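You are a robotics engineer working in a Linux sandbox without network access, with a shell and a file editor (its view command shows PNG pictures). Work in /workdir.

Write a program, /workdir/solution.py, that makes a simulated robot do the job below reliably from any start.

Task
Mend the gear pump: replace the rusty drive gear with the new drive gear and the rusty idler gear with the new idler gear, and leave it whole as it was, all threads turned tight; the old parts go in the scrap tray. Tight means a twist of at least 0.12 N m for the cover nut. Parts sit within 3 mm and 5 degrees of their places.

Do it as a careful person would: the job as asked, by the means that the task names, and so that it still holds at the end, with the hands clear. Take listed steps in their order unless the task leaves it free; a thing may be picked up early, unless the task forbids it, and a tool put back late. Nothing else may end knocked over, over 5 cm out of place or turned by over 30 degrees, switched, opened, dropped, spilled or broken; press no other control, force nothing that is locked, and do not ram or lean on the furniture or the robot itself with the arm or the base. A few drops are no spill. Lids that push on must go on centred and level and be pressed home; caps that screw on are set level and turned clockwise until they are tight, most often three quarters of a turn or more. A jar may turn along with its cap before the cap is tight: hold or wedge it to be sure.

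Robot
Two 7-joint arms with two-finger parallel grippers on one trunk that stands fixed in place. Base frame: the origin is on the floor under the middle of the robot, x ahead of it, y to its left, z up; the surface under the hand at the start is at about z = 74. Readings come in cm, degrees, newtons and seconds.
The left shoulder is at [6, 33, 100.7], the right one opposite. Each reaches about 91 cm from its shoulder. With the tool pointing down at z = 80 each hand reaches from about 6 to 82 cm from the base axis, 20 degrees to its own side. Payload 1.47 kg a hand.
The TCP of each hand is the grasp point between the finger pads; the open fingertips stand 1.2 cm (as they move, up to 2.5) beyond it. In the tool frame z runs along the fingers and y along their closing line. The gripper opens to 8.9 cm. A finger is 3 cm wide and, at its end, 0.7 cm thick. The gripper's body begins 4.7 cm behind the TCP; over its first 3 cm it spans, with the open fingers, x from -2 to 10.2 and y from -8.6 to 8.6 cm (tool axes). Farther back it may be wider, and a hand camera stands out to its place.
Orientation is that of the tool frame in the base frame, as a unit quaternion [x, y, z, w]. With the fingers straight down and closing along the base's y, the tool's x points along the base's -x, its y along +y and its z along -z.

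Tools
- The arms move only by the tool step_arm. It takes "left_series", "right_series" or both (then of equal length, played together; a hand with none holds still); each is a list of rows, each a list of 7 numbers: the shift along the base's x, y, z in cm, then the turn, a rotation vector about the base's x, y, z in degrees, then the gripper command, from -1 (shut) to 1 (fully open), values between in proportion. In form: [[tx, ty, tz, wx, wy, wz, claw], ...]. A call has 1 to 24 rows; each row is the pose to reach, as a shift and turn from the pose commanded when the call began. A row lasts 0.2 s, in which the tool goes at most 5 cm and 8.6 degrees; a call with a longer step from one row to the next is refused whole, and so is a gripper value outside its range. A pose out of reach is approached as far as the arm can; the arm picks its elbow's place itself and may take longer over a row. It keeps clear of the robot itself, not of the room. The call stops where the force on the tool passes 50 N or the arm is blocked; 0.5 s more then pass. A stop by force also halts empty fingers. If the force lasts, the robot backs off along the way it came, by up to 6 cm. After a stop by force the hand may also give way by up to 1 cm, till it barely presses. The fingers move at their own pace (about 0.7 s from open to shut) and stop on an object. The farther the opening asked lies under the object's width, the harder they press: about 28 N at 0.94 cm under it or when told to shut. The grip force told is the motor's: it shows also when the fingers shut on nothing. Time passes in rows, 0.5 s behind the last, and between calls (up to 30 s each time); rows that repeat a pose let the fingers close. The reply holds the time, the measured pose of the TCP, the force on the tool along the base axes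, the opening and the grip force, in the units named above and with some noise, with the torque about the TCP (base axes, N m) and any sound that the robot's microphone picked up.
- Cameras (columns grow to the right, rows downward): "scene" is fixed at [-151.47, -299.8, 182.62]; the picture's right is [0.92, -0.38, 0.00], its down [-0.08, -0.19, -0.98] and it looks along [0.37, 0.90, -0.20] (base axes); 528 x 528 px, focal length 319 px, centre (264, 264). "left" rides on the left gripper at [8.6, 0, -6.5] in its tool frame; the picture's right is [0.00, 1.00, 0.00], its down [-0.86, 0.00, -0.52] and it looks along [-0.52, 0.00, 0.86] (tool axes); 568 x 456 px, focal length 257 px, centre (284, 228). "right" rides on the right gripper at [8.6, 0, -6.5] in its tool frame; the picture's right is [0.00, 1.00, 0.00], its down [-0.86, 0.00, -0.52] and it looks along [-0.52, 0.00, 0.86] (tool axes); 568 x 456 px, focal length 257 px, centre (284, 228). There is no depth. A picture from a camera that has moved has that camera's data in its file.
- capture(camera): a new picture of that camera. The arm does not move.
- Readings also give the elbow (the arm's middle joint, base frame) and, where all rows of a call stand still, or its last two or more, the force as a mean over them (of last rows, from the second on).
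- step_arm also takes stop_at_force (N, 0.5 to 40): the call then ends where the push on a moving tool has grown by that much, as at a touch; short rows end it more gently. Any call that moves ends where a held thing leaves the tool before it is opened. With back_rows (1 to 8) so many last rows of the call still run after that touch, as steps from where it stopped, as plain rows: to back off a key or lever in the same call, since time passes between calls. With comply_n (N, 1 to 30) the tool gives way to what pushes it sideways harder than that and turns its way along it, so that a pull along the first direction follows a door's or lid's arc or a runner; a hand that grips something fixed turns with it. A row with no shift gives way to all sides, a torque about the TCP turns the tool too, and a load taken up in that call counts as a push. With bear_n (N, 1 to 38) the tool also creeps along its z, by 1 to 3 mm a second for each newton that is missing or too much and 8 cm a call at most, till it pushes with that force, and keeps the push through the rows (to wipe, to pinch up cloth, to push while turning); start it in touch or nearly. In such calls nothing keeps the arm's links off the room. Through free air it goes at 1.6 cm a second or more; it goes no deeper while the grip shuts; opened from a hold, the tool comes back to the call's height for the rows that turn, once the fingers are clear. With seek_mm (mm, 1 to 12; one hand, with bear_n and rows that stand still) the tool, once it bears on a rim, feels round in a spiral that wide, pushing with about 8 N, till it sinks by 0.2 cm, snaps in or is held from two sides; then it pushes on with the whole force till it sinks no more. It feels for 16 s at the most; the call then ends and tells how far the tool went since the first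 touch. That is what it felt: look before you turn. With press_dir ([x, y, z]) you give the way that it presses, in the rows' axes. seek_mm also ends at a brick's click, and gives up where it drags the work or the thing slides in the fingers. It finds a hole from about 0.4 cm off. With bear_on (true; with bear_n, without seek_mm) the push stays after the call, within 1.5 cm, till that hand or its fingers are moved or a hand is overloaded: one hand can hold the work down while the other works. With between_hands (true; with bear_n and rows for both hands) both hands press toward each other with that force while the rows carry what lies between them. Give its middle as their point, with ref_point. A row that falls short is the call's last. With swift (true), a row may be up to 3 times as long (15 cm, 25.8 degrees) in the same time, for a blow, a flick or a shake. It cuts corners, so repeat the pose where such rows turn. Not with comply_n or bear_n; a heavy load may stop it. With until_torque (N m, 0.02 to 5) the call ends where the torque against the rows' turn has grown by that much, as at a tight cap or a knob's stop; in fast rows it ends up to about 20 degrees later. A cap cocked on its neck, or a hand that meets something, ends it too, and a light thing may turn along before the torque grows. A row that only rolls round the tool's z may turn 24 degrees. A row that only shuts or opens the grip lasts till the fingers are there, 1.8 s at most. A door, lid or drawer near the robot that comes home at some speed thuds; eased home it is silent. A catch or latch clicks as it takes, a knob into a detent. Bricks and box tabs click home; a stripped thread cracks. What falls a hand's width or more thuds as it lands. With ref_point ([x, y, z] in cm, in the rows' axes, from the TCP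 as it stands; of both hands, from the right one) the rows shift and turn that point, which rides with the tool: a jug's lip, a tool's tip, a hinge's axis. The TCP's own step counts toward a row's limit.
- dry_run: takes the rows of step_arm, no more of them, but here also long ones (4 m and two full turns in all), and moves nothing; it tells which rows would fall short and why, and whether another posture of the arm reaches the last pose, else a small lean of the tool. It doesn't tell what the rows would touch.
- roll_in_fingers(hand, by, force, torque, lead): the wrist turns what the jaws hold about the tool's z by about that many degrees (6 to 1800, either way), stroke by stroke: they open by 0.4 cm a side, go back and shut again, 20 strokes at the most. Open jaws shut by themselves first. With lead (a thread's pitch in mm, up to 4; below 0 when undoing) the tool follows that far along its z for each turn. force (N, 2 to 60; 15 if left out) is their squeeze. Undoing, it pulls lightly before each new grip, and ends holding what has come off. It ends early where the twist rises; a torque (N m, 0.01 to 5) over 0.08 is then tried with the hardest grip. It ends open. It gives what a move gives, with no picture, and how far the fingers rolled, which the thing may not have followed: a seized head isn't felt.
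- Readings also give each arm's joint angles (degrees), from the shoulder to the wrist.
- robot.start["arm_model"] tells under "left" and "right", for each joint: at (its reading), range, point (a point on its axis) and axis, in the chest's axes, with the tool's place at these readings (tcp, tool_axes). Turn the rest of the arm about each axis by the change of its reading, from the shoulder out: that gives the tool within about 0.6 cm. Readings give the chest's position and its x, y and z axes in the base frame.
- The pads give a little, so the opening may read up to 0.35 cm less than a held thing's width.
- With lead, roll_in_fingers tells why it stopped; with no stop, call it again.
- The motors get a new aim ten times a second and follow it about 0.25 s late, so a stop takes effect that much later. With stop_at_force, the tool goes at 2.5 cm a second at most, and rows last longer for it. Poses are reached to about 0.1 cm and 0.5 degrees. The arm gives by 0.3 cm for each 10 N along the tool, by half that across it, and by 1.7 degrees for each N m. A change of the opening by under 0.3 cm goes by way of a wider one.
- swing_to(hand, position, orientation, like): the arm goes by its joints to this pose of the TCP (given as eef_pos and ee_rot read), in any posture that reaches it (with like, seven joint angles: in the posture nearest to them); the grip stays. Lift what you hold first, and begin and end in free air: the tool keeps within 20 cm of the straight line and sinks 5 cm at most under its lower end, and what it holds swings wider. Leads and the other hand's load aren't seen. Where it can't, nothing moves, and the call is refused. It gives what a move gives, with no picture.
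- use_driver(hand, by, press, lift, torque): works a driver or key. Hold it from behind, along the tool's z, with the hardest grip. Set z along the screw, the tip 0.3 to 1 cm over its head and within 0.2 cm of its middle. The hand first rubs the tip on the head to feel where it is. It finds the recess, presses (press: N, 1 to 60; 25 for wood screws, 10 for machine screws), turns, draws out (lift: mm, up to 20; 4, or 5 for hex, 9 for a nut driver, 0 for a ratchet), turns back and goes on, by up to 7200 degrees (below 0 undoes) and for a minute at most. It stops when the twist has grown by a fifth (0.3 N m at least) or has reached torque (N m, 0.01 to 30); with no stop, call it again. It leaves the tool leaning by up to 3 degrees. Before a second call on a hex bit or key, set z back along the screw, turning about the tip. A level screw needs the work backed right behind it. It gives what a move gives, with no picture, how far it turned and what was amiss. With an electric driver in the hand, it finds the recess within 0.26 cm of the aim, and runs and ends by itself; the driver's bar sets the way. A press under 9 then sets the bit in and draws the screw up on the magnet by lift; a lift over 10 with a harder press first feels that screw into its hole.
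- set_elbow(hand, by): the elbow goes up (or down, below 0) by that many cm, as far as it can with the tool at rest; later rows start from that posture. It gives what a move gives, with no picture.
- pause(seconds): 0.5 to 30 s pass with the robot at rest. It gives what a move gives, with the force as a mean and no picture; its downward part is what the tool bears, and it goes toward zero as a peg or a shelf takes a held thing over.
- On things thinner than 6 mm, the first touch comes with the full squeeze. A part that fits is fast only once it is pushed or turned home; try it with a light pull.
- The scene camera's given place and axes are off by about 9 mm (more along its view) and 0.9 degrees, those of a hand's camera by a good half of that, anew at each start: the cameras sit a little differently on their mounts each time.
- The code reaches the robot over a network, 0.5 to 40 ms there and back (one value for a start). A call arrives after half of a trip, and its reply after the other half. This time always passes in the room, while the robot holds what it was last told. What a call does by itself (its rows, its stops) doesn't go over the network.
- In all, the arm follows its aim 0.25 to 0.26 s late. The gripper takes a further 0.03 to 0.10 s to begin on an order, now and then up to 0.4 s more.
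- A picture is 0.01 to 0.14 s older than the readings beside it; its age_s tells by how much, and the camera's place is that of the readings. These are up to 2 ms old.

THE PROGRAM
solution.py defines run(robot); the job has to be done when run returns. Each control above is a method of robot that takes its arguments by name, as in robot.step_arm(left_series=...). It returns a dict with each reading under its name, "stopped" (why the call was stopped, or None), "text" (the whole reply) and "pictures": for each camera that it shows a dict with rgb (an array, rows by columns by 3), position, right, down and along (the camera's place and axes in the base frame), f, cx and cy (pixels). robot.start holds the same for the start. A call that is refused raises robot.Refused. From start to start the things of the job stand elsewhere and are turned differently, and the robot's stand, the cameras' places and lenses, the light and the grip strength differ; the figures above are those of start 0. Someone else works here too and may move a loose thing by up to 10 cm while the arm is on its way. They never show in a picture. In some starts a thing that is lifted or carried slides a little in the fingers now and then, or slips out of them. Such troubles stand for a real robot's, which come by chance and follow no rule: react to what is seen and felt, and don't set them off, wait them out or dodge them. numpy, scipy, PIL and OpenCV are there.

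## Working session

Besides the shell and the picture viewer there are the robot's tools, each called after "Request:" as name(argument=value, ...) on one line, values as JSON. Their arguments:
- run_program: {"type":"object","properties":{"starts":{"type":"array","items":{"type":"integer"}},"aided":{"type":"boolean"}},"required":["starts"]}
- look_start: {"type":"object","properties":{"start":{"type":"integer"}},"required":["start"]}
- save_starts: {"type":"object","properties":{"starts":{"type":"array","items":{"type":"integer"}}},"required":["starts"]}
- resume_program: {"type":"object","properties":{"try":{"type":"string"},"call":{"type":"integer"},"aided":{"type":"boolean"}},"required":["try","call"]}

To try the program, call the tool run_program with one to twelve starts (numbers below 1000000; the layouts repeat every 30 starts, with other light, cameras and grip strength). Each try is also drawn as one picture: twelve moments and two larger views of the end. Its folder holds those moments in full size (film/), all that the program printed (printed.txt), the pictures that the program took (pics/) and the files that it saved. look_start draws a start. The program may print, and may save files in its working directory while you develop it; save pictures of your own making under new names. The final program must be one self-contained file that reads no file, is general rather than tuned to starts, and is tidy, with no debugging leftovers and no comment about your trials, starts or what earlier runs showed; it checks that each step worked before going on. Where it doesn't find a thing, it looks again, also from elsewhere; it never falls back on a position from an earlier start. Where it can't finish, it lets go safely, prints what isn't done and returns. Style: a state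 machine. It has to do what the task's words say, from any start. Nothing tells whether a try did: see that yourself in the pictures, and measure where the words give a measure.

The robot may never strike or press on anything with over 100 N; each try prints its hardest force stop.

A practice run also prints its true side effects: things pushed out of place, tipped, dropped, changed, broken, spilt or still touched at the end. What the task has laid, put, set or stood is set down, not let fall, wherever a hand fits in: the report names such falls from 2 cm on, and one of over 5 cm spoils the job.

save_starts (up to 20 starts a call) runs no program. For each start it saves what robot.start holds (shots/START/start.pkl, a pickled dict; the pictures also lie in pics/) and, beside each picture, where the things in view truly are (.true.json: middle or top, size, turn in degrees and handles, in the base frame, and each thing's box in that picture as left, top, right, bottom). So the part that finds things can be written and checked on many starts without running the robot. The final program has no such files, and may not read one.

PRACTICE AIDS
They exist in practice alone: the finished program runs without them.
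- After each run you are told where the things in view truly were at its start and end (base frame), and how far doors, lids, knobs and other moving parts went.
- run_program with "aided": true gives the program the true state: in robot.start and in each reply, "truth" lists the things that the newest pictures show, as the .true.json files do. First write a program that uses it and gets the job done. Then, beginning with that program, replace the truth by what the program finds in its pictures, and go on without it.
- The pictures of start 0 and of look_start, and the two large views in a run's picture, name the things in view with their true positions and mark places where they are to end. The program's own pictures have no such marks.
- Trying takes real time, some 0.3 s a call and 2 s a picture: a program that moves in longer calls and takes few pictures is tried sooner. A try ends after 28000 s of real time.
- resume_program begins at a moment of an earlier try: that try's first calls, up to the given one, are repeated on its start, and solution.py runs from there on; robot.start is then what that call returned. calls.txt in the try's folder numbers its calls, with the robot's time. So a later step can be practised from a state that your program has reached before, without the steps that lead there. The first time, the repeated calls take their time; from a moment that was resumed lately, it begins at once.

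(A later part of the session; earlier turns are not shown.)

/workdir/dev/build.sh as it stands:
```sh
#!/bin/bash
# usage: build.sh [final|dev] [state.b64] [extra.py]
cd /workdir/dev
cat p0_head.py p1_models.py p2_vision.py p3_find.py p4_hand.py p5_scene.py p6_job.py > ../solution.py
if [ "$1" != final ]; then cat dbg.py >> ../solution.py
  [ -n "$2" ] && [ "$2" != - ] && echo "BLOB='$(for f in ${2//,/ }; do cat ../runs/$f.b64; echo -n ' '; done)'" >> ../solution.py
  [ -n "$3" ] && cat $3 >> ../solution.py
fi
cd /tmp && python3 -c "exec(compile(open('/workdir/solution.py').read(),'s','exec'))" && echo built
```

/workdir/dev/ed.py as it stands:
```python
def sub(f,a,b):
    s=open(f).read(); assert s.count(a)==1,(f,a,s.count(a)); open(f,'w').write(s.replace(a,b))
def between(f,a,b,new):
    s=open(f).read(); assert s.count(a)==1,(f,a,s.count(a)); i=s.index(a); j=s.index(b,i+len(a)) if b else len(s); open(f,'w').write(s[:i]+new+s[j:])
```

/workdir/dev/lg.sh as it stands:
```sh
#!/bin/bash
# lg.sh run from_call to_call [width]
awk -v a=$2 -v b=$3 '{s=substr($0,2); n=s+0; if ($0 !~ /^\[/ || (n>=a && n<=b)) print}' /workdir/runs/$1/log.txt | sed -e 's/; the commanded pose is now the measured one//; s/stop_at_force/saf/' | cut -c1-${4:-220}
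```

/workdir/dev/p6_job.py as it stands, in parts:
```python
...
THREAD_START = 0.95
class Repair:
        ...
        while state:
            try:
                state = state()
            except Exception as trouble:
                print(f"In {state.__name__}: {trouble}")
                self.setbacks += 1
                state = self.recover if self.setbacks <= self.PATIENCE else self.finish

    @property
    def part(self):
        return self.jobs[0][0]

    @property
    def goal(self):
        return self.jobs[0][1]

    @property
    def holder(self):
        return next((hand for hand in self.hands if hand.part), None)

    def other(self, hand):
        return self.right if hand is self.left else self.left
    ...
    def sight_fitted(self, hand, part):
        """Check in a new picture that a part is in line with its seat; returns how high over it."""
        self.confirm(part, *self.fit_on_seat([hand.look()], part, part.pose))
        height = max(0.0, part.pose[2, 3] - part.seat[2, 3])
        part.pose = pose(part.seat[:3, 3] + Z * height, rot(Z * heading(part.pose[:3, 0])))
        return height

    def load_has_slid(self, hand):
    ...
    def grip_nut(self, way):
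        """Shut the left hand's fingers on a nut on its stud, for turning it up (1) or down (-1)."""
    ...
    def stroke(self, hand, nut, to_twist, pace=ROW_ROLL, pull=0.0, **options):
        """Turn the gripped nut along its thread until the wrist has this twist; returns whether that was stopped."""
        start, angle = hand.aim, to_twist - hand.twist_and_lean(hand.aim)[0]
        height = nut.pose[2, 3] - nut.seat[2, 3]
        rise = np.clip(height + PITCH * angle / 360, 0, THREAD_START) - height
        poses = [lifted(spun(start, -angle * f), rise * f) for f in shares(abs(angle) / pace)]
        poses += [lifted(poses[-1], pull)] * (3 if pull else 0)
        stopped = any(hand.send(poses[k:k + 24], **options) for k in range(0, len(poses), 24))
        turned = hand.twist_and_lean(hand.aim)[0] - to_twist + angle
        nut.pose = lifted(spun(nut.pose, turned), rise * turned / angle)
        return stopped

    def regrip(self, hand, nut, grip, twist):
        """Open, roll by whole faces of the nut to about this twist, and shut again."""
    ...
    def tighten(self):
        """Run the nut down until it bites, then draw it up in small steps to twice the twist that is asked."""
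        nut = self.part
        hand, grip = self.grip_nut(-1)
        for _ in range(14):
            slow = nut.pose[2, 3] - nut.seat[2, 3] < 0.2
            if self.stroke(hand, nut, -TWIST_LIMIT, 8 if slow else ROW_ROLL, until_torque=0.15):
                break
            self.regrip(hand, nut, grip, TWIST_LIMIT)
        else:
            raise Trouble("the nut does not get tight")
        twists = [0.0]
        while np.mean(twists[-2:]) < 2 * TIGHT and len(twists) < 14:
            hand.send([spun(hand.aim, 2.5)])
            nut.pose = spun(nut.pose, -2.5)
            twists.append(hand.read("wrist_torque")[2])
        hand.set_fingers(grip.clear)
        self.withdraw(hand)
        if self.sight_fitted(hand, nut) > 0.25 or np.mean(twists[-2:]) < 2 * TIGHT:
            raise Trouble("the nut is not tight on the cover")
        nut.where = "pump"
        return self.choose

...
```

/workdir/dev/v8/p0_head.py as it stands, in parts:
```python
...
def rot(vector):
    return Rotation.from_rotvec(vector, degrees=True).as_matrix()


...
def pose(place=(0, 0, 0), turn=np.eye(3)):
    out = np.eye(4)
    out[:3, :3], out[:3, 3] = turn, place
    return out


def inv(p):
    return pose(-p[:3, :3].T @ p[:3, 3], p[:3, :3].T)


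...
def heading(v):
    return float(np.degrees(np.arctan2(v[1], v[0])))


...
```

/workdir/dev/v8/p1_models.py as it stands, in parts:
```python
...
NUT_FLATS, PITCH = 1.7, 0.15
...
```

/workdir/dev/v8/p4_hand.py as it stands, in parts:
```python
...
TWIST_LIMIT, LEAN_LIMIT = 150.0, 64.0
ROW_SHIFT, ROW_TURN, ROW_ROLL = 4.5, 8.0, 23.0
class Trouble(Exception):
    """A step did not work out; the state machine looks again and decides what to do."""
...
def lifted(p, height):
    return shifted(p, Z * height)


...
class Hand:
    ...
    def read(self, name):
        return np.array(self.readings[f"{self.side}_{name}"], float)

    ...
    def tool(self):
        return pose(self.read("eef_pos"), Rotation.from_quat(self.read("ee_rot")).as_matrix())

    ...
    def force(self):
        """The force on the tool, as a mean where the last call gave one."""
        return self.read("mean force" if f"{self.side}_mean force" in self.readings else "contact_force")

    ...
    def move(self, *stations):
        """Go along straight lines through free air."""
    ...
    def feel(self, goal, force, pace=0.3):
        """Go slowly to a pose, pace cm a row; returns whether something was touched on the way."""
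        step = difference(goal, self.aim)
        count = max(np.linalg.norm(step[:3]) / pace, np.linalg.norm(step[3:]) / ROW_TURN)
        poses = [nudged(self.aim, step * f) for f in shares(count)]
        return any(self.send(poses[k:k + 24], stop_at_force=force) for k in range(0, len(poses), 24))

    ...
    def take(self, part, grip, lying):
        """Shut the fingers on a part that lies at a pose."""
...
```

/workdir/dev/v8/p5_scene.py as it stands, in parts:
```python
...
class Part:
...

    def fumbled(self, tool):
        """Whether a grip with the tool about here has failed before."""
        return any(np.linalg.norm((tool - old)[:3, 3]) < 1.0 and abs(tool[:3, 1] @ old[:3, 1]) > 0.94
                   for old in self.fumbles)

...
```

```bash
cd /workdir/dev; python3 - <<'E'
exec(open('ed.py').read())
between('p6_job.py',"    def unscrew(self):","    def tighten(self):",'''    def pulls_off(self, hand, nut, grip):
        """Try with a light pull whether the gripped nut is free of its thread."""
        start = hand.tool
        if hand.feel(lifted(hand.aim, 1.2), 10, pace=0.15):
            hand.aim = pose(hand.tool[:3, 3], hand.aim[:3, :3])
            hand.move(pose(start[:3, 3], hand.aim[:3, :3]))
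            return False
        hand.take(nut, grip, hand.tool @ inv(grip.tool))
        return True

    def unscrew(self):
        """Turn the nut up its stud until a light pull takes it off."""
        nut = self.part
        hand, grip = self.grip_nut(1)
        nut.where = "stud"
        if nut.pose[2, 3] > nut.seat[2, 3] + THREAD_START - 0.2:
            if TRY_PULL and self.pulls_off(hand, nut, grip):
                return self.choose
            self.regrip(hand, nut, grip, TWIST_LIMIT)
            self.stroke(hand, nut, -TWIST_LIMIT)
        for _ in range(14):
            if self.stroke(hand, nut, TWIST_LIMIT, pull=0.25):
                raise Trouble("the nut does not turn")
            if hand.force[2] > -1.5 and self.pulls_off(hand, nut, grip):
                return self.choose
            self.regrip(hand, nut, grip, -TWIST_LIMIT)
        raise Trouble("the nut does not come off")

''')
E
cat > x7.py <<'E'
TRY_PULL=False
STOP=lambda s,name: name in('set_aside','recover')
E
./build.sh dev 032_start123/s0109_unscrew x7.py
```

```text
built
```

Request:
resume_program(try="032_start123", call=109, aided=true)

```text
start 123: the program ran to its end; ended at 204 s after 14 calls; force stops 0; side effects: gp nut0 is still touched; picture: runs/035_start123/film.png
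truly, at the start (base frame, cm): new drive gear middle [60.1, 7.6, 78.7], turned 64.0 degrees; new idler gear middle [39.7, 11.7, 77.4], turned 115.0 degrees; wear plate middle [51.0, 8.5, 80.9], turned -90.0 degrees; pump cover middle [51.0, 8.5, 82.4], turned -90.0 degrees; cover nut middle [51.0, 14.3, 83.7], turned -90.0 degrees; cover nut middle [51.0, 2.7, 83.7], turned -90.0 degrees; rusty drive gear middle [51.0, 10.3, 80.3], turned -90.0 degrees; scrap top [40.0, -17.5, 74.4], turned -90.0 degrees; scrap tray middle [40.0, -17.5, 75.7], turned -90.0 degrees; leaflet middle [80.2, 7.2, 87.3], turned -96.0 degrees
truly, at the end (base frame, cm): new drive gear middle [60.1, 7.6, 78.7], turned 64.0 degrees; new idler gear middle [39.7, 11.7, 77.4], turned 115.0 degrees; wear plate middle [51.0, 8.5, 80.9], turned -90.0 degrees; pump cover middle [51.0, 8.5, 82.4], turned -90.0 degrees; cover nut middle [51.0, 14.4, 86.1], turned 38.0 degrees; cover nut middle [51.0, 2.7, 83.7], turned -90.0 degrees; rusty drive gear middle [51.0, 10.3, 80.3], turned -90.0 degrees; scrap top [40.0, -17.5, 74.4], turned -90.0 degrees; leaflet middle [80.2, 7.2, 87.3], turned -96.0 degrees; scrap tray middle [40.0, -17.5, 75.7], turned -90.0 degrees
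```

```bash
cd /workdir/dev; ./lg.sh 035_start123 109 160 200 | grep -v dry; echo 'TRY_PULL=True' >> x7.py; ./build.sh dev 032_start123/s0109_unscrew x7.py
```

```text
[109 t   0.0 r   0] STATE unscrew cover nut rss 119
[111 t 173.7 r   1]    step_ l n3  [51.02 14.27 92.26] F [-0.4, 0.0, 0.7] T [0.04, 0.0, 0.0] op 8.86 0.1 j [17, 6, 6, 117, -1, 57, -145] 
[111 t 173.7 r   1]   GRIP left width 1.7 mounts True lean in part 0 twist,lean -145.0 0.0 gaps 0.75
[113 t 174.7 r   3]   LOOK 21 left aim-tool [-0.01  0.01  0.02  0.07 -0.12 -0.03]
[113 t 174.7 r   3]   REFIT cover nut seated score 0.68 change [ 0.   -0.01  0.01] [ 0.   0.  -1.4] mid [50.98 14.31 84.65] y10.7 t0.1 TRUE [51.0, 14.3, 84.6] y102.0 t0 | [51.0, 2.7, 83.7] y-90.0 t0 0
[114 t 176.2 r   4]    step_ l n1  [51.02 14.39 91.22] F [1.0, -0.4, 0.2] T [-0.01, 0.0, 0.02] op 3.17 0.0 j [17, 7, 6, 118, -1, 55, -146] 
[115 t 178.8 r   5]    step_ l n10 {'saf': 6} [51.07 14.35 86.72] F [-0.4, -0.2, 0.4] T [0.01, 0.0, 0.01] op 3.17 0.0 j [17, 11, 6, 121, -1, 48, -146] 
[116 t 180.1 r   6]    step_ l n3  [51.07 14.34 86.75] F [0.08, -0.2, 0.35] T [0.0, -0.03, 0.03] op 1.71 28.1 j [17, 11, 6, 121, -1, 48, -146] 
[117 t 184.6 r   9]    step_ l n16  [51.04 14.29 86.73] F [-1.3, -0.1, 1.3] T [-0.03, 0.02, 0.04] op 1.72 28.3 j [44, 11, -23, 121, 6, 48, 149] 
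[118 t 187.9 r  14]    step_ l n14  [51.03 14.33 86.6 ] F [0.4, 0.7, 0.4] T [0.0, 0.01, -0.01] op 1.72 27.7 j [18, 11, 4, 122, -1, 48, -150] 
[119 t 191.9 r  18]    step_ l n17  [51.02 14.29 86.72] F [-1.52, -1.91, -3.19] T [-0.01, -0.09, 0.01] op 1.72 28.3 j [45, 12, -23, 121, 6, 48, 146] 
[120 t 197.0 r  22]    step_ l n16  [51.06 14.33 86.69] F [-0.4, 0.3, -0.3] T [-0.02, 0.0, -0.03] op 1.73 27.8 j [15, 11, 8, 122, -2, 48, -149] 
[121 t 200.9 r  27]    step_ l n17  [51.06 14.32 87.  ] F [-0.16, -1.71, -0.4] T [-0.1, 0.0, 0.0] op 1.73 27.6 j [45, 11, -23, 121, 6, 49, 146] 
[122 t 203.1 r  29]    step_ l n8 {'saf': 10} [51.04 14.35 88.19] F [-0.2, 0.1, -0.4] T [-0.02, -0.01, -0.02] op 1.73 27.8 j [45, 10, -24, 120, 5, 51, 146] 
[123 t 204.0 r  30]    step_ l n2  [51.05 14.34 88.19] F [-0.22, -0.11, -0.54] T [0.0, -0.02, 0.03] op 1.73 27.7 j [45, 10, -24, 120, 5, 51, 146] 
[123 t 204.0 r  30] STATE set_aside cover nut rss 131
built
```

Request:
resume_program(try="032_start123", call=109, aided=true)

```text
start 123: the program ran to its end; ended at 183 s after 9 calls; force stops 0; side effects: gp nut0 is still touched; picture: runs/036_start123/film.png
truly, at the start (base frame, cm): new drive gear middle [60.1, 7.6, 78.7], turned 64.0 degrees; new idler gear middle [39.7, 11.7, 77.4], turned 115.0 degrees; wear plate middle [51.0, 8.5, 80.9], turned -90.0 degrees; pump cover middle [51.0, 8.5, 82.4], turned -90.0 degrees; cover nut middle [51.0, 14.3, 83.7], turned -90.0 degrees; cover nut middle [51.0, 2.7, 83.7], turned -90.0 degrees; rusty drive gear middle [51.0, 10.3, 80.3], turned -90.0 degrees; scrap top [40.0, -17.5, 74.4], turned -90.0 degrees; scrap tray middle [40.0, -17.5, 75.7], turned -90.0 degrees; leaflet middle [80.2, 7.2, 87.3], turned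 -96.0 degrees
truly, at the end (base frame, cm): new drive gear middle [60.1, 7.6, 78.7], turned 64.0 degrees; new idler gear middle [39.7, 11.7, 77.4], turned 115.0 degrees; wear plate middle [51.0, 8.5, 80.9], turned -90.0 degrees; pump cover middle [51.0, 8.5, 82.4], turned -90.0 degrees; cover nut middle [51.0, 14.3, 85.7], turned 101.0 degrees; cover nut middle [51.0, 2.7, 83.7], turned -90.0 degrees; rusty drive gear middle [51.0, 10.3, 80.3], turned -90.0 degrees; scrap top [40.0, -17.5, 74.4], turned -90.0 degrees; leaflet middle [80.2, 7.2, 87.3], turned -96.0 degrees; scrap tray middle [40.0, -17.5, 75.7], turned -90.0 degrees
```

```bash
cd /workdir/dev; ./lg.sh 036_start123 109 160 200 | grep -v dry
```

```text
[109 t   0.0 r   0] STATE unscrew cover nut rss 119
[111 t 173.7 r   1]    step_ l n3  [51.02 14.27 92.26] F [-0.4, 0.0, 0.7] T [0.04, 0.0, 0.0] op 8.86 0.1 j [17, 6, 6, 117, -1, 57, -145] 
[111 t 173.7 r   1]   GRIP left width 1.7 mounts True lean in part 0 twist,lean -145.0 0.0 gaps 0.75
[113 t 174.7 r   3]   LOOK 21 left aim-tool [-0.01  0.01  0.02  0.07 -0.12 -0.03]
[113 t 174.7 r   3]   REFIT cover nut seated score 0.68 change [ 0.   -0.01  0.01] [ 0.   0.  -1.4] mid [50.98 14.31 84.65] y10.7 t0.1 TRUE [51.0, 14.3, 84.6] y102.0 t0 | [51.0, 2.7, 83.7] y-90.0 t0 0
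[114 t 176.2 r   4]    step_ l n1  [51.02 14.39 91.22] F [1.0, -0.4, 0.2] T [-0.01, 0.0, 0.02] op 3.17 0.0 j [17, 7, 6, 118, -1, 55, -146] 
[115 t 178.8 r   5]    step_ l n10 {'saf': 6} [51.07 14.35 86.72] F [-0.4, -0.2, 0.4] T [0.01, 0.0, 0.01] op 3.17 0.0 j [17, 11, 6, 121, -1, 48, -146] 
[116 t 180.1 r   6]    step_ l n3  [51.07 14.34 86.75] F [0.08, -0.21, 0.35] T [0.0, -0.03, 0.03] op 1.71 28.1 j [17, 11, 6, 121, -1, 48, -146] 
[117 t 182.2 r   8]    step_ l n8 {'saf': 10} [51.06 14.35 87.95] F [-0.4, -0.6, -0.4] T [0.0, 0.03, 0.05] op 1.71 27.8 j [17, 9, 6, 121, -1, 50, -146] 
[118 t 183.1 r  10]    step_ l n2  [51.06 14.35 87.92] F [-0.24, 0.02, -0.04] T [-0.01, 0.03, 0.0] op 1.71 27.8 j [17, 10, 6, 121, -1, 50, -146] 
[118 t 183.1 r  10] STATE set_aside cover nut rss 131
```

```bash
cd /workdir/dev; grep -n "def stroke" -A12 v8/p6_job.py; python3 - <<'E'
exec(open('ed.py').read())
between('p6_job.py',"    def pulls_off(self","    def tighten(self):",'''    def unscrew(self):
        """Turn the nut up its stud until a light pull takes it off. At the thread's very start it is first run on."""
        nut = self.part
        hand, grip = self.grip_nut(1)
        nut.where = "stud"
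        for _ in range(4 if nut.height > THREAD_START - 0.2 else 0):
            self.regrip(hand, nut, grip, TWIST_LIMIT)
            self.stroke(hand, nut, -TWIST_LIMIT)
        while nut.height < THREAD_START + 0.3:
            if self.stroke(hand, nut, TWIST_LIMIT, pull=0.25):
                raise Trouble("the nut does not turn")
            if hand.force[2] > -1.5:
                top = hand.aim
                if not hand.feel(lifted(top, 1.2), 5):
                    hand.take(nut, grip, hand.tool @ inv(grip.tool))
                    return self.choose
                hand.move(top)
            self.regrip(hand, nut, grip, -TWIST_LIMIT)
        raise Trouble("the nut does not come off")

''')
sub('p6_job.py',"""        height = nut.pose[2, 3] - nut.seat[2, 3]
        rise = np.clip(height + PITCH * angle / 360, 0, THREAD_START) - height
""","""        rise = max(PITCH * angle / 360, -nut.height)
""")
sub('p6_job.py',"""            slow = nut.pose[2, 3] - nut.seat[2, 3] < 0.2
            if self.stroke(hand, nut, -TWIST_LIMIT, 8 if slow else ROW_ROLL, until_torque=0.15):
""","""            if self.stroke(hand, nut, -TWIST_LIMIT, 8 if nut.height < 0.2 else ROW_ROLL, until_torque=0.15):
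""")
sub('p6_job.py',"""        height = max(0.0, part.pose[2, 3] - part.seat[2, 3])
        part.pose = pose(part.seat[:3, 3] + Z * height, rot(Z * heading(part.pose[:3, 0])))
        return height
""","""        part.pose = pose(part.seat[:3, 3] + Z * max(0.0, part.height), rot(Z * heading(part.pose[:3, 0])))
        return part.height
""")
sub('p5_scene.py',"""    def fumbled(self, tool):""","""    @property
    def height(self):
        \"\"\"How far over its seat in the pump the part is.\"\"\"
        return self.pose[2, 3] - self.seat[2, 3]

    def fumbled(self, tool):""")
E
grep -n "PITCH" p*.py
cat > x7.py <<'E'
STOP=lambda s,name: name in('set_aside','recover')
E
./build.sh dev 032_start123/s0109_unscrew x7.py
```

```text
637:    def stroke(self, hand, nut, to_twist, pace=ROW_ROLL, pull=0.0, **options):
638-        """Turn the gripped nut along its thread until the wrist has this twist; returns whether that was stopped."""
639-        start, angle = hand.aim, to_twist - hand.twist_and_lean(hand.aim)[0]
640-        rise = max(PITCH * angle / 360, nut.seat[2, 3] - nut.pose[2, 3])
641-        poses = [lifted(spun(start, -angle * f), rise * f) for f in shares(abs(angle) / pace)]
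642-        poses += [lifted(poses[-1], pull)] * (3 if pull else 0)
643-        stopped = any(hand.send(poses[k:k + 24], **options) for k in range(0, len(poses), 24))
644-        turned = hand.twist_and_lean(hand.aim)[0] - to_twist + angle
645-        nut.pose = lifted(spun(nut.pose, turned), rise * turned / angle)
646-        return stopped
647-
648-    def regrip(self, hand, nut, grip, twist):
649-        """Open, roll by whole faces of the nut to about this twist, and shut again."""
p1_models.py:131:NUT_FLATS, PITCH = 1.7, 0.15
p6_job.py:642:        rise = max(PITCH * angle / 360, -nut.height)
built
```

Request:
resume_program(try="032_start123", call=109, aided=true)

```text
start 123: the program ran to its end; ended at 253 s after 26 calls; force stops 0; side effects: gp nut0 is still touched; picture: runs/037_start123/film.png
truly, at the start (base frame, cm): new drive gear middle [60.1, 7.6, 78.7], turned 64.0 degrees; new idler gear middle [39.7, 11.7, 77.4], turned 115.0 degrees; wear plate middle [51.0, 8.5, 80.9], turned -90.0 degrees; pump cover middle [51.0, 8.5, 82.4], turned -90.0 degrees; cover nut middle [51.0, 14.3, 83.7], turned -90.0 degrees; cover nut middle [51.0, 2.7, 83.7], turned -90.0 degrees; rusty drive gear middle [51.0, 10.3, 80.3], turned -90.0 degrees; scrap top [40.0, -17.5, 74.4], turned -90.0 degrees; scrap tray middle [40.0, -17.5, 75.7], turned -90.0 degrees; leaflet middle [80.2, 7.2, 87.3], turned -96.0 degrees
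truly, at the end (base frame, cm): new drive gear middle [60.1, 7.6, 78.7], turned 64.0 degrees; new idler gear middle [39.7, 11.7, 77.4], turned 115.0 degrees; wear plate middle [51.0, 8.5, 80.9], turned -90.0 degrees; pump cover middle [51.0, 8.5, 82.4], turned -90.0 degrees; cover nut middle [51.0, 14.5, 86.2], turned 37.0 degrees; cover nut middle [51.0, 2.7, 83.7], turned -90.0 degrees; rusty drive gear middle [51.0, 10.3, 80.3], turned -90.0 degrees; scrap top [40.0, -17.5, 74.4], turned -90.0 degrees; leaflet middle [80.2, 7.2, 87.3], turned -96.0 degrees; scrap tray middle [40.0, -17.5, 75.7], turned -90.0 degrees
```

```bash
cd /workdir/dev; ./lg.sh 037_start123 109 160 200 | grep -v dry; grep -h "n1[5-7] " ../runs/02[67]*/log.txt | head -0; for f in ../runs/026*/log.txt ../runs/032*/log.txt; do awk '/STATE unscrew/{u=1;n=0;next} /STATE/{if(u)printf "%d ",n;u=0} u&&/step_ l n1[3-7]  /{n++} END{print ""}' $f; done
```

```text
[109 t   0.0 r   0] STATE unscrew cover nut rss 118
[111 t 173.7 r   2]    step_ l n3  [51.02 14.27 92.26] F [-0.4, 0.0, 0.7] T [0.04, 0.0, 0.0] op 8.86 0.1 j [17, 6, 6, 117, -1, 57, -145] 
[111 t 173.7 r   2]   GRIP left width 1.7 mounts True lean in part 0 twist,lean -145.0 0.0 gaps 0.75
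[113 t 174.7 r   4]   LOOK 21 left aim-tool [-0.01  0.01  0.02  0.07 -0.12 -0.03]
[113 t 174.7 r   4]   REFIT cover nut seated score 0.68 change [ 0.   -0.01  0.01] [ 0.   0.  -1.4] mid [50.98 14.31 84.65] y10.7 t0.1 TRUE [51.0, 14.3, 84.6] y102.0 t0 | [51.0, 2.7, 83.7] y-90.0 t0 0
[114 t 176.2 r   5]    step_ l n1  [50.97 14.3  91.19] F [1.0, -0.4, 0.2] T [-0.01, 0.0, 0.02] op 3.17 0.0 j [17, 7, 6, 118, -1, 55, -146] 
[115 t 178.7 r   7]    step_ l n10 {'saf': 6} [51.06 14.35 86.72] F [-0.3, -0.2, 0.3] T [0.01, 0.01, 0.01] op 3.17 0.0 j [17, 11, 6, 121, -1, 48, -146] 
[116 t 180.0 r   9]    step_ l n3  [51.04 14.33 86.74] F [0.16, -0.32, 0.26] T [-0.01, -0.04, 0.03] op 1.71 28.1 j [17, 11, 6, 121, -1, 48, -146] 
[117 t 184.6 r  12]    step_ l n16  [51.01 14.28 86.73] F [-2.6, -1.6, 0.9] T [0.02, 0.08, 0.01] op 1.71 28.2 j [44, 12, -22, 121, 6, 48, 149] 
[118 t 187.9 r  18]    step_ l n14  [51.03 14.34 86.61] F [0.0, -0.2, -0.3] T [-0.02, -0.02, -0.01] op 1.7 27.9 j [18, 11, 5, 122, -1, 48, -149] 
[119 t 192.6 r  22]    step_ l n16  [51.01 14.27 86.64] F [-0.5, -1.8, 1.5] T [-0.04, 0.01, 0.01] op 1.7 28.3 j [45, 12, -23, 121, 6, 48, 145] 
[120 t 196.0 r  28]    step_ l n14  [51.08 14.34 86.51] F [-0.7, 0.3, -0.3] T [-0.02, 0.0, 0.0] op 1.7 28.0 j [14, 11, 9, 121, -2, 48, -149] 
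[121 t 200.6 r  33]    step_ l n16  [51.04 14.3  86.47] F [-1.0, -1.1, 1.0] T [-0.02, 0.02, 0.0] op 1.7 27.8 j [45, 12, -23, 122, 6, 48, 146] 
[122 t 203.9 r  38]    step_ l n14  [51.03 14.32 86.36] F [-0.7, -0.6, -0.1] T [-0.01, 0.01, 0.02] op 1.7 27.8 j [14, 11, 9, 122, -2, 48, -148] 
[123 t 208.6 r  41]    step_ l n16  [51.02 14.28 86.43] F [-1.4, -1.4, 0.1] T [-0.03, -0.01, 0.0] op 1.7 27.3 j [45, 12, -23, 122, 6, 48, 145] 
[124 t 211.9 r  48]    step_ l n14  [51.02 14.35 86.31] F [-1.1, -1.0, 3.2] T [-0.02, 0.01, 0.02] op 1.7 28.2 j [14, 11, 9, 122, -2, 47, -149] 
[125 t 215.9 r  54]    step_ l n17  [51.03 14.3  86.42] F [1.92, -3.23, -3.17] T [-0.05, -0.05, -0.04] op 1.7 27.4 j [42, 12, -20, 122, 5, 48, 146] 
[126 t 220.8 r  59]    step_ l n16  [51.07 14.34 86.44] F [1.9, 0.2, 1.3] T [-0.01, -0.03, -0.04] op 1.71 27.8 j [12, 11, 11, 121, -3, 48, -148] 
[127 t 224.7 r  67]    step_ l n17  [51.05 14.25 86.56] F [0.82, -2.44, -2.09] T [-0.03, -0.04, 0.0] op 1.69 28.0 j [40, 11, -18, 121, 5, 48, 147] 
[128 t 229.3 r  70]    step_ l n16  [51.05 14.33 86.5 ] F [-0.3, 1.2, -0.4] T [0.03, 0.02, -0.03] op 1.69 28.0 j [15, 11, 8, 122, -2, 48, -149] 
[129 t 233.2 r  77]    step_ l n17  [51.03 14.26 86.61] F [1.43, -2.78, -3.99] T [-0.02, -0.03, 0.01] op 1.69 27.9 j [38, 11, -16, 122, 4, 48, 147] 
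[130 t 238.3 r  82]    step_ l n16  [51.08 14.33 86.64] F [1.4, 0.5, 1.1] T [-0.03, -0.07, 0.01] op 1.69 28.5 j [9, 11, 14, 121, -4, 48, -148] 
[131 t 242.2 r  88]    step_ l n17  [51.06 14.26 86.76] F [1.15, -3.63, -3.87] T [-0.03, -0.02, 0.01] op 1.69 27.6 j [38, 11, -16, 121, 4, 48, 147] 
[132 t 247.2 r  93]    step_ l n16  [51.11 14.33 86.78] F [0.9, -0.4, 0.8] T [-0.03, -0.04, 0.0] op 1.73 28.0 j [9, 11, 14, 121, -4, 48, -148] 
[133 t 251.1 r 100]    step_ l n17  [51.12 14.39 87.16] F [-0.24, -1.58, 0.38] T [-0.01, 0.01, 0.02] op 1.73 27.9 j [37, 10, -15, 121, 4, 49, 147] 
[134 t 252.4 r 102]    step_ l n4 {'saf': 5} [51.08 14.42 88.38] F [-0.4, 0.3, -0.7] T [-0.02, 0.02, -0.02] op 1.73 27.9 j [37, 9, -15, 120, 3, 51, 147] 
[135 t 253.4 r 103]    step_ l n2  [51.08 14.41 88.36] F [0.07, 0.05, -0.43] T [0.01, -0.02, 0.02] op 1.73 27.8 j [37, 9, -15, 120, 3, 51, 147] 
[135 t 253.4 r 103] STATE set_aside cover nut rss 130
16 16 
15 16 
15 16 
15 16 
15 16 
15 16 
15 16 
15 16 
15 16 
15 15 
15 16 
15 16 
15 16 
15 16 
16 16 
15 17 0 16 14 11 19 0 14 0 11 14 17 0 17 
```

```bash
cd /workdir/dev; mkdir -p v9; cp p*.py v9/; ./build.sh dev
```

```text
built
```

Request:
run_program(starts=[124,125,126,127,128,129,130,131])

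```text
start 124: the program ran to its end; ended at 777 s after 431 calls; force stops 0; side effects: none; picture: runs/038_start124/film.png
truly, at the start (base frame, cm): new drive gear middle [47.3, 26.1, 78.7], turned 28.0 degrees; new idler gear middle [61.3, 12.6, 77.4], turned -70.0 degrees; wear plate middle [51.0, 13.5, 80.9], turned -90.0 degrees; pump cover middle [51.0, 13.5, 82.4], turned -90.0 degrees; cover nut middle [51.0, 19.3, 83.7], turned -90.0 degrees; cover nut middle [51.0, 7.7, 83.7], turned -90.0 degrees; rusty drive gear middle [51.0, 15.3, 80.3], turned -90.0 degrees; scrap top [40.0, -12.5, 74.4], turned -90.0 degrees; scrap tray middle [40.0, -12.5, 75.7], turned -90.0 degrees
truly, at the end (base frame, cm): new drive gear middle [51.0, 15.3, 80.3], turned 3.0 degrees; wear plate middle [51.0, 13.5, 80.9], turned -90.0 degrees; pump cover middle [51.0, 13.5, 82.4], turned -89.0 degrees; cover nut middle [51.0, 19.3, 83.7], turned 16.0 degrees; cover nut middle [51.0, 7.7, 83.7], turned -21.0 degrees; rusty drive gear middle [40.8, -14.4, 76.4], turned -24.0 degrees; rusty idler gear middle [39.7, -8.0, 76.5], turned 84.0 degrees; scrap top [40.0, -12.5, 74.4], turned -90.0 degrees; turning holder middle [44.3, -83.2, 78.3], turned -90.0 degrees
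t462.4 In mount: the wear plate slipped out of the fingers
t758.3 In tighten: the nut is not tight on the cover
t777.3 The pump is mended.

start 125: the program ran to its end; ended at 699 s after 377 calls; force stops 0; side effects: none; picture: runs/038_start125/film.png
truly, at the start (base frame, cm): new drive gear middle [55.0, 27.7, 78.7], turned -157.0 degrees; new idler gear middle [38.3, 3.7, 77.4], turned 83.0 degrees; wear plate middle [51.0, 13.5, 80.9], turned -90.0 degrees; pump cover middle [51.0, 13.5, 82.4], turned -90.0 degrees; cover nut middle [51.0, 19.3, 83.7], turned -90.0 degrees; cover nut middle [51.0, 7.7, 83.7], turned -90.0 degrees; rusty drive gear middle [51.0, 15.3, 80.3], turned -90.0 degrees; scrap top [40.0, -12.5, 74.4], turned -90.0 degrees; scrap tray middle [40.0, -12.5, 75.7], turned -90.0 degrees
truly, at the end (base frame, cm): new drive gear middle [51.0, 15.3, 80.3], turned -149.0 degrees; wear plate middle [51.0, 13.6, 80.9], turned -90.0 degrees; pump cover middle [51.0, 13.5, 82.4], turned -90.0 degrees; cover nut middle [51.0, 19.3, 83.7], turned 14.0 degrees; cover nut middle [51.0, 7.7, 83.7], turned 15.0 degrees; rusty drive gear middle [36.7, -14.1, 76.3], turned -125.0 degrees; rusty idler gear middle [40.4, -7.9, 76.5], turned 113.0 degrees; scrap top [40.0, -12.5, 74.4], turned -90.0 degrees
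t699.5 The pump is mended.

start 126: the program ran to its end; ended at 717 s after 399 calls; force stops 0; side effects: none; picture: runs/038_start126/film.png
truly, at the start (base frame, cm): new drive gear middle [45.6, 28.6, 78.7], turned -170.0 degrees; new idler gear middle [57.1, 4.9, 77.4], turned -174.0 degrees; wear plate middle [46.0, 13.5, 80.9], turned -90.0 degrees; pump cover middle [46.0, 13.5, 82.4], turned -90.0 degrees; cover nut middle [46.0, 19.3, 83.7], turned -90.0 degrees; cover nut middle [46.0, 7.7, 83.7], turned -90.0 degrees; rusty drive gear middle [46.0, 15.3, 80.3], turned -90.0 degrees; scrap top [35.0, -12.5, 74.4], turned -90.0 degrees; scrap tray middle [35.0, -12.5, 75.7], turned -90.0 degrees
truly, at the end (base frame, cm): new drive gear middle [46.0, 15.3, 80.3], turned 150.0 degrees; wear plate middle [46.0, 13.5, 80.9], turned -90.0 degrees; pump cover middle [46.0, 13.5, 82.4], turned -90.0 degrees; cover nut middle [46.0, 19.3, 83.7], turned 103.0 degrees; cover nut middle [46.0, 7.7, 83.7], turned 77.0 degrees; rusty drive gear middle [35.5, -13.9, 76.5], turned 61.0 degrees; rusty idler gear middle [35.1, -7.1, 76.5], turned 82.0 degrees; scrap top [35.0, -12.5, 74.4], turned -90.0 degrees; turning holder middle [39.3, -83.2, 78.3], turned -90.0 degrees; boring holder middle [48.8, -83.2, 78.2], turned -90.0 degrees
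t488.2 In pick_up: the fingers shut to 0.0 cm on the cover nut, not to 1.7
t716.7 The pump is mended.

start 127: the program ran to its end; ended at 884 s after 484 calls; force stops 1, the hardest at 50 N; side effects: none; picture: runs/038_start127/film.png
truly, at the start (base frame, cm): new drive gear middle [61.2, 13.1, 78.7], turned 68.0 degrees; new idler gear middle [54.6, -24.4, 76.1], turned 96.0 degrees; wear plate middle [56.0, -1.5, 80.9], turned -90.0 degrees; pump cover middle [56.0, -1.5, 82.4], turned -90.0 degrees; cover nut middle [56.0, 4.3, 83.7], turned -90.0 degrees; cover nut middle [56.0, -7.3, 83.7], turned -90.0 degrees; rusty drive gear middle [56.0, 0.3, 80.3], turned -90.0 degrees; scrap top [43.7, -27.5, 74.4], turned -93.0 degrees; scrap tray middle [43.7, -27.5, 75.7], turned -93.0 degrees
truly, at the end (base frame, cm): new drive gear middle [56.0, 0.3, 80.3], turned 65.0 degrees; new idler gear middle [56.0, -3.3, 79.0], turned 10.0 degrees; wear plate middle [53.1, 14.0, 74.4], turned -180.0 degrees; pump cover middle [53.1, 32.0, 75.0], turned 0.0 degrees; cover nut middle [53.0, 23.0, 74.7], turned 30.0 degrees; cover nut middle [60.4, 25.9, 74.7], turned 90.0 degrees; rusty drive gear middle [42.7, -29.0, 76.4], turned -150.0 degrees; rusty idler gear middle [44.5, -23.3, 76.4], turned -97.0 degrees; scrap top [43.7, -27.5, 74.4], turned -93.0 degrees; scrap tray middle [43.7, -27.5, 75.7], turned -93.0 degrees
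t574.4 In mount: the new idler gear does not go home
t584.3 In mount: the new idler gear does not go home
t677.3 In mount: no hand has a clear way there
t680.7 In mount: no hand has a clear way there
t718.9 In mount: no hand has a clear way there
t722.3 In mount: no hand has a clear way there
t758.6 In pick_up: the fingers shut to 3.9 cm on the wear plate, not to 5.6
t779.2 In mount: no hand has a clear way there
t782.6 In mount: no hand has a clear way there
t823.0 In mount: no hand has a clear way there
t826.4 In mount: no hand has a clear way there
t861.1 In mount: no hand has a clear way there
t864.5 In mount: no hand has a clear way there
t883.7 Not done: wear plate to the pump; pump cover to the pump; cover nut to the pump; cover nut to the pump.

start 128: the program ran to its end; ended at 725 s after 390 calls; force stops 0; side effects: none; picture: runs/038_start128/film.png
truly, at the start (base frame, cm): new drive gear middle [69.5, 11.9, 78.7], turned -150.0 degrees; new idler gear middle [70.4, 5.4, 77.4], turned -178.0 degrees; wear plate middle [61.0, 8.5, 80.9], turned -90.0 degrees; pump cover middle [61.0, 8.5, 82.4], turned -90.0 degrees; cover nut middle [61.0, 14.3, 83.7], turned -90.0 degrees; cover nut middle [61.0, 2.7, 83.7], turned -90.0 degrees; rusty drive gear middle [61.0, 10.3, 80.3], turned -90.0 degrees; scrap top [50.0, -17.5, 74.4], turned -90.0 degrees; scrap tray middle [50.0, -17.5, 75.7], turned -90.0 degrees
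truly, at the end (base frame, cm): new drive gear middle [61.0, 10.3, 80.3], turned -153.0 degrees; wear plate middle [61.0, 8.5, 80.9], turned -90.0 degrees; pump cover middle [61.0, 8.5, 82.4], turned -90.0 degrees; cover nut middle [61.0, 14.3, 83.7], turned 12.0 degrees; cover nut middle [61.0, 2.7, 83.7], turned -16.0 degrees; rusty drive gear middle [48.5, -15.1, 76.3], turned 111.0 degrees; rusty idler gear middle [50.6, -12.2, 76.4], turned 94.0 degrees; scrap top [50.0, -17.3, 74.4], turned -90.0 degrees; scrap tray middle [50.0, -17.3, 75.7], turned -90.0 degrees
t370.7 In scrap: the rusty idler gear did not come to rest where it should
t724.6 The pump is mended.

start 129: the program ran to its end; ended at 719 s after 377 calls; force stops 0; side effects: none; picture: runs/038_start129/film.png
truly, at the start (base frame, cm): new drive gear middle [62.7, -17.8, 78.7], turned -130.0 degrees; new idler gear middle [53.8, 1.3, 77.4], turned -179.0 degrees; wear plate middle [61.0, 8.5, 80.9], turned -90.0 degrees; pump cover middle [61.0, 8.5, 82.4], turned -90.0 degrees; cover nut middle [61.0, 14.3, 83.7], turned -90.0 degrees; cover nut middle [61.0, 2.7, 83.7], turned -90.0 degrees; rusty drive gear middle [61.0, 10.3, 80.3], turned -90.0 degrees; scrap top [50.0, -17.5, 74.4], turned -90.0 degrees; scrap tray middle [50.0, -17.5, 75.7], turned -90.0 degrees
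truly, at the end (base frame, cm): new drive gear middle [61.0, 10.3, 80.3], turned -86.0 degrees; wear plate middle [61.0, 8.5, 80.9], turned -90.0 degrees; pump cover middle [61.0, 8.5, 82.4], turned -90.0 degrees; cover nut middle [61.0, 14.3, 83.7], turned 11.0 degrees; cover nut middle [61.0, 2.7, 83.7], turned -16.0 degrees; rusty drive gear middle [49.0, -21.7, 76.5], turned 55.0 degrees; rusty idler gear middle [51.5, -14.1, 76.5], turned -157.0 degrees; scrap top [50.0, -17.5, 74.4], turned -90.0 degrees; scrap tray middle [50.0, -17.5, 75.7], turned -90.0 degrees
t718.8 The pump is mended.

start 130: the program ran to its end; ended at 755 s after 408 calls; force stops 0; side effects: none; picture: runs/038_start130/film.png
truly, at the start (base frame, cm): new drive gear middle [49.2, -22.0, 76.7], turned -97.0 degrees; new idler gear middle [43.2, 20.5, 77.4], turned -162.0 degrees; wear plate middle [51.0, 8.5, 80.9], turned -90.0 degrees; pump cover middle [51.0, 8.5, 82.4], turned -90.0 degrees; cover nut middle [51.0, 14.3, 83.7], turned -90.0 degrees; cover nut middle [51.0, 2.7, 83.7], turned -90.0 degrees; rusty drive gear middle [51.0, 10.3, 80.3], turned -90.0 degrees; scrap top [39.5, -17.4, 74.4], turned -91.0 degrees; scrap tray middle [39.6, -17.4, 75.7], turned -91.0 degrees; leaflet middle [77.0, -3.8, 87.3], turned -71.0 degrees
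truly, at the end (base frame, cm): new drive gear middle [51.0, 10.3, 80.3], turned -29.0 degrees; wear plate middle [51.0, 8.5, 80.9], turned -90.0 degrees; pump cover middle [51.0, 8.5, 82.4], turned -90.0 degrees; cover nut middle [51.0, 14.3, 83.7], turned -17.0 degrees; cover nut middle [51.0, 2.7, 83.7], turned 47.0 degrees; rusty drive gear middle [39.0, -19.2, 76.5], turned -149.0 degrees; rusty idler gear middle [41.3, -13.7, 76.4], turned -128.0 degrees; scrap top [39.5, -17.4, 74.4], turned -91.0 degrees; scrap tray middle [39.5, -17.4, 75.7], turned -91.0 degrees
t755.0 The pump is mended.

start 131: the program ran to its end; ended at 720 s after 383 calls; force stops 0; side effects: none; picture: runs/038_start131/film.png
truly, at the start (base frame, cm): new drive gear middle [57.7, 15.8, 78.7], turned 92.0 degrees; new idler gear middle [68.0, -21.3, 77.4], turned 141.0 degrees; wear plate middle [56.0, 3.5, 80.9], turned -90.0 degrees; pump cover middle [56.0, 3.5, 82.4], turned -90.0 degrees; cover nut middle [56.0, 9.3, 83.7], turned -90.0 degrees; cover nut middle [56.0, -2.3, 83.7], turned -90.0 degrees; rusty drive gear middle [56.0, 5.3, 80.3], turned -90.0 degrees; scrap top [45.0, -22.5, 74.4], turned -90.0 degrees; scrap tray middle [45.0, -22.5, 75.7], turned -90.0 degrees
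truly, at the end (base frame, cm): new drive gear middle [56.0, 5.3, 80.3], turned 88.0 degrees; wear plate middle [56.0, 3.5, 80.9], turned -90.0 degrees; pump cover middle [56.0, 3.5, 82.4], turned -90.0 degrees; cover nut middle [56.0, 9.3, 83.7], turned -45.0 degrees; cover nut middle [56.0, -2.3, 83.7], turned -2.0 degrees; rusty drive gear middle [44.6, -24.4, 76.5], turned 34.0 degrees; rusty idler gear middle [44.1, -18.9, 76.4], turned -126.0 degrees; scrap top [45.0, -22.5, 74.4], turned -90.0 degrees; scrap tray middle [45.0, -22.5, 75.7], turned -90.0 degrees
t720.0 The pump is mended.
```

```bash
cd /workdir/dev; grep -n "STATE\|PRINT" ../runs/038_start127/log.txt | cut -c1-120 | sed -n 14,75p; grep -n "50 N\|passed" ../runs/038_start127/log.txt | cut -c1-330
```

```text
175:[183 t 368.5 r 474] STATE pick_up rusty idler gear rss 354
182:[189 t 379.8 r 485] STATE scrap rusty idler gear rss 354
195:[200 t 399.1 r 508] STATE pick_up new drive gear rss 368
204:[208 t 409.8 r 518] STATE mount new drive gear rss 368
215:[218 t 424.0 r 536] STATE pick_up new idler gear rss 368
224:[226 t 433.9 r 546] STATE set_aside new idler gear rss 368
233:[234 t 448.3 r 561] STATE hunt new idler gear rss 368
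244:[246 t 457.2 r 574] STATE pick_up new idler gear rss 368
255:[256 t 471.8 r 588] STATE mount new idler gear rss 368
277:[272 t 574.4 r 706] PRINT In mount: the new idler gear does not go home
278:[272 t 574.4 r 706] STATE recover new idler gear rss 368
280:[273 t 577.8 r 711] STATE mount new idler gear rss 368
286:[278 t 584.3 r 720] PRINT In mount: the new idler gear does not go home
287:[278 t 584.3 r 720] STATE recover new idler gear rss 368
289:[279 t 587.7 r 724] STATE set_aside new idler gear rss 368
298:[287 t 605.3 r 745] STATE hunt new idler gear rss 368
309:[299 t 616.2 r 760] STATE pick_up new idler gear rss 368
319:[309 t 633.2 r 776] STATE mount new idler gear rss 368
332:[320 t 667.4 r 819] STATE pick_up wear plate rss 368
341:[328 t 677.3 r 830] STATE mount wear plate rss 368
342:[328 t 677.3 r 830] PRINT In mount: no hand has a clear way there
343:[328 t 677.3 r 830] STATE recover wear plate rss 368
345:[329 t 680.7 r 836] STATE mount wear plate rss 368
346:[329 t 680.7 r 836] PRINT In mount: no hand has a clear way there
347:[329 t 680.7 r 836] STATE recover wear plate rss 368
349:[330 t 683.4 r 840] STATE set_aside wear plate rss 368
359:[339 t 696.4 r 862] STATE hunt wear plate rss 368
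369:[351 t 706.3 r 874] STATE pick_up wear plate rss 368
378:[359 t 718.9 r 886] STATE mount wear plate rss 368
379:[359 t 718.9 r 886] PRINT In mount: no hand has a clear way there
380:[359 t 718.9 r 886] STATE recover wear plate rss 368
382:[360 t 722.3 r 891] STATE mount wear plate rss 368
383:[360 t 722.3 r 891] PRINT In mount: no hand has a clear way there
384:[360 t 722.3 r 891] STATE recover wear plate rss 368
386:[361 t 725.0 r 895] STATE set_aside wear plate rss 368
395:[369 t 737.2 r 911] STATE hunt wear plate rss 368
405:[381 t 747.1 r 922] STATE pick_up wear plate rss 368
414:[389 t 758.6 r 933] PRINT In pick_up: the fingers shut to 3.9 cm on the wear plate, not to 5.6
415:[389 t 758.6 r 933] STATE recover wear plate rss 368
417:[390 t 759.6 r 933] STATE hunt wear plate rss 368
427:[402 t 768.0 r 944] STATE pick_up wear plate rss 368
436:[410 t 779.2 r 954] STATE mount wear plate rss 368
437:[410 t 779.2 r 954] PRINT In mount: no hand has a clear way there
438:[410 t 779.2 r 954] STATE recover wear plate rss 368
440:[411 t 782.6 r 958] STATE mount wear plate rss 368
441:[411 t 782.6 r 958] PRINT In mount: no hand has a clear way there
442:[411 t 782.6 r 958] STATE recover wear plate rss 368
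444:[412 t 785.5 r 961] STATE set_aside wear plate rss 368
453:[420 t 799.3 r 980] STATE hunt wear plate rss 368
464:[433 t 809.9 r 992] STATE pick_up wear plate rss 368
474:[442 t 823.0 r1004] STATE mount wear plate rss 368
475:[442 t 823.0 r1004] PRINT In mount: no hand has a clear way there
476:[442 t 823.0 r1004] STATE recover wear plate rss 368
478:[443 t 826.4 r1008] STATE mount wear plate rss 368
479:[443 t 826.4 r1008] PRINT In mount: no hand has a clear way there
480:[443 t 826.4 r1008] STATE recover wear plate rss 368
482:[444 t 829.3 r1011] STATE set_aside wear plate rss 368
491:[452 t 841.2 r1027] STATE hunt wear plate rss 368
501:[464 t 849.7 r1038] STATE pick_up wear plate rss 368
510:[472 t 861.1 r1050] STATE mount wear plate rss 368
511:[472 t 861.1 r1050] PRINT In mount: no hand has a clear way there
512:[472 t 861.1 r1050] STATE recover wear plate rss 368
412:[388 t 757.5 r 932]    step_ l n2  [53.74 15.29 77.13] F [-2.61, -0.92, 8.27] T [-0.08, -0.04, 0.03] op 3.92 0.3 j [41, 26, -22, 120, 18, 36, 8] stopped in row 1 (left hand): the force on the tool passed its limit at 50 N (the readings are from after the stop); the commanded pose is now the mea
```

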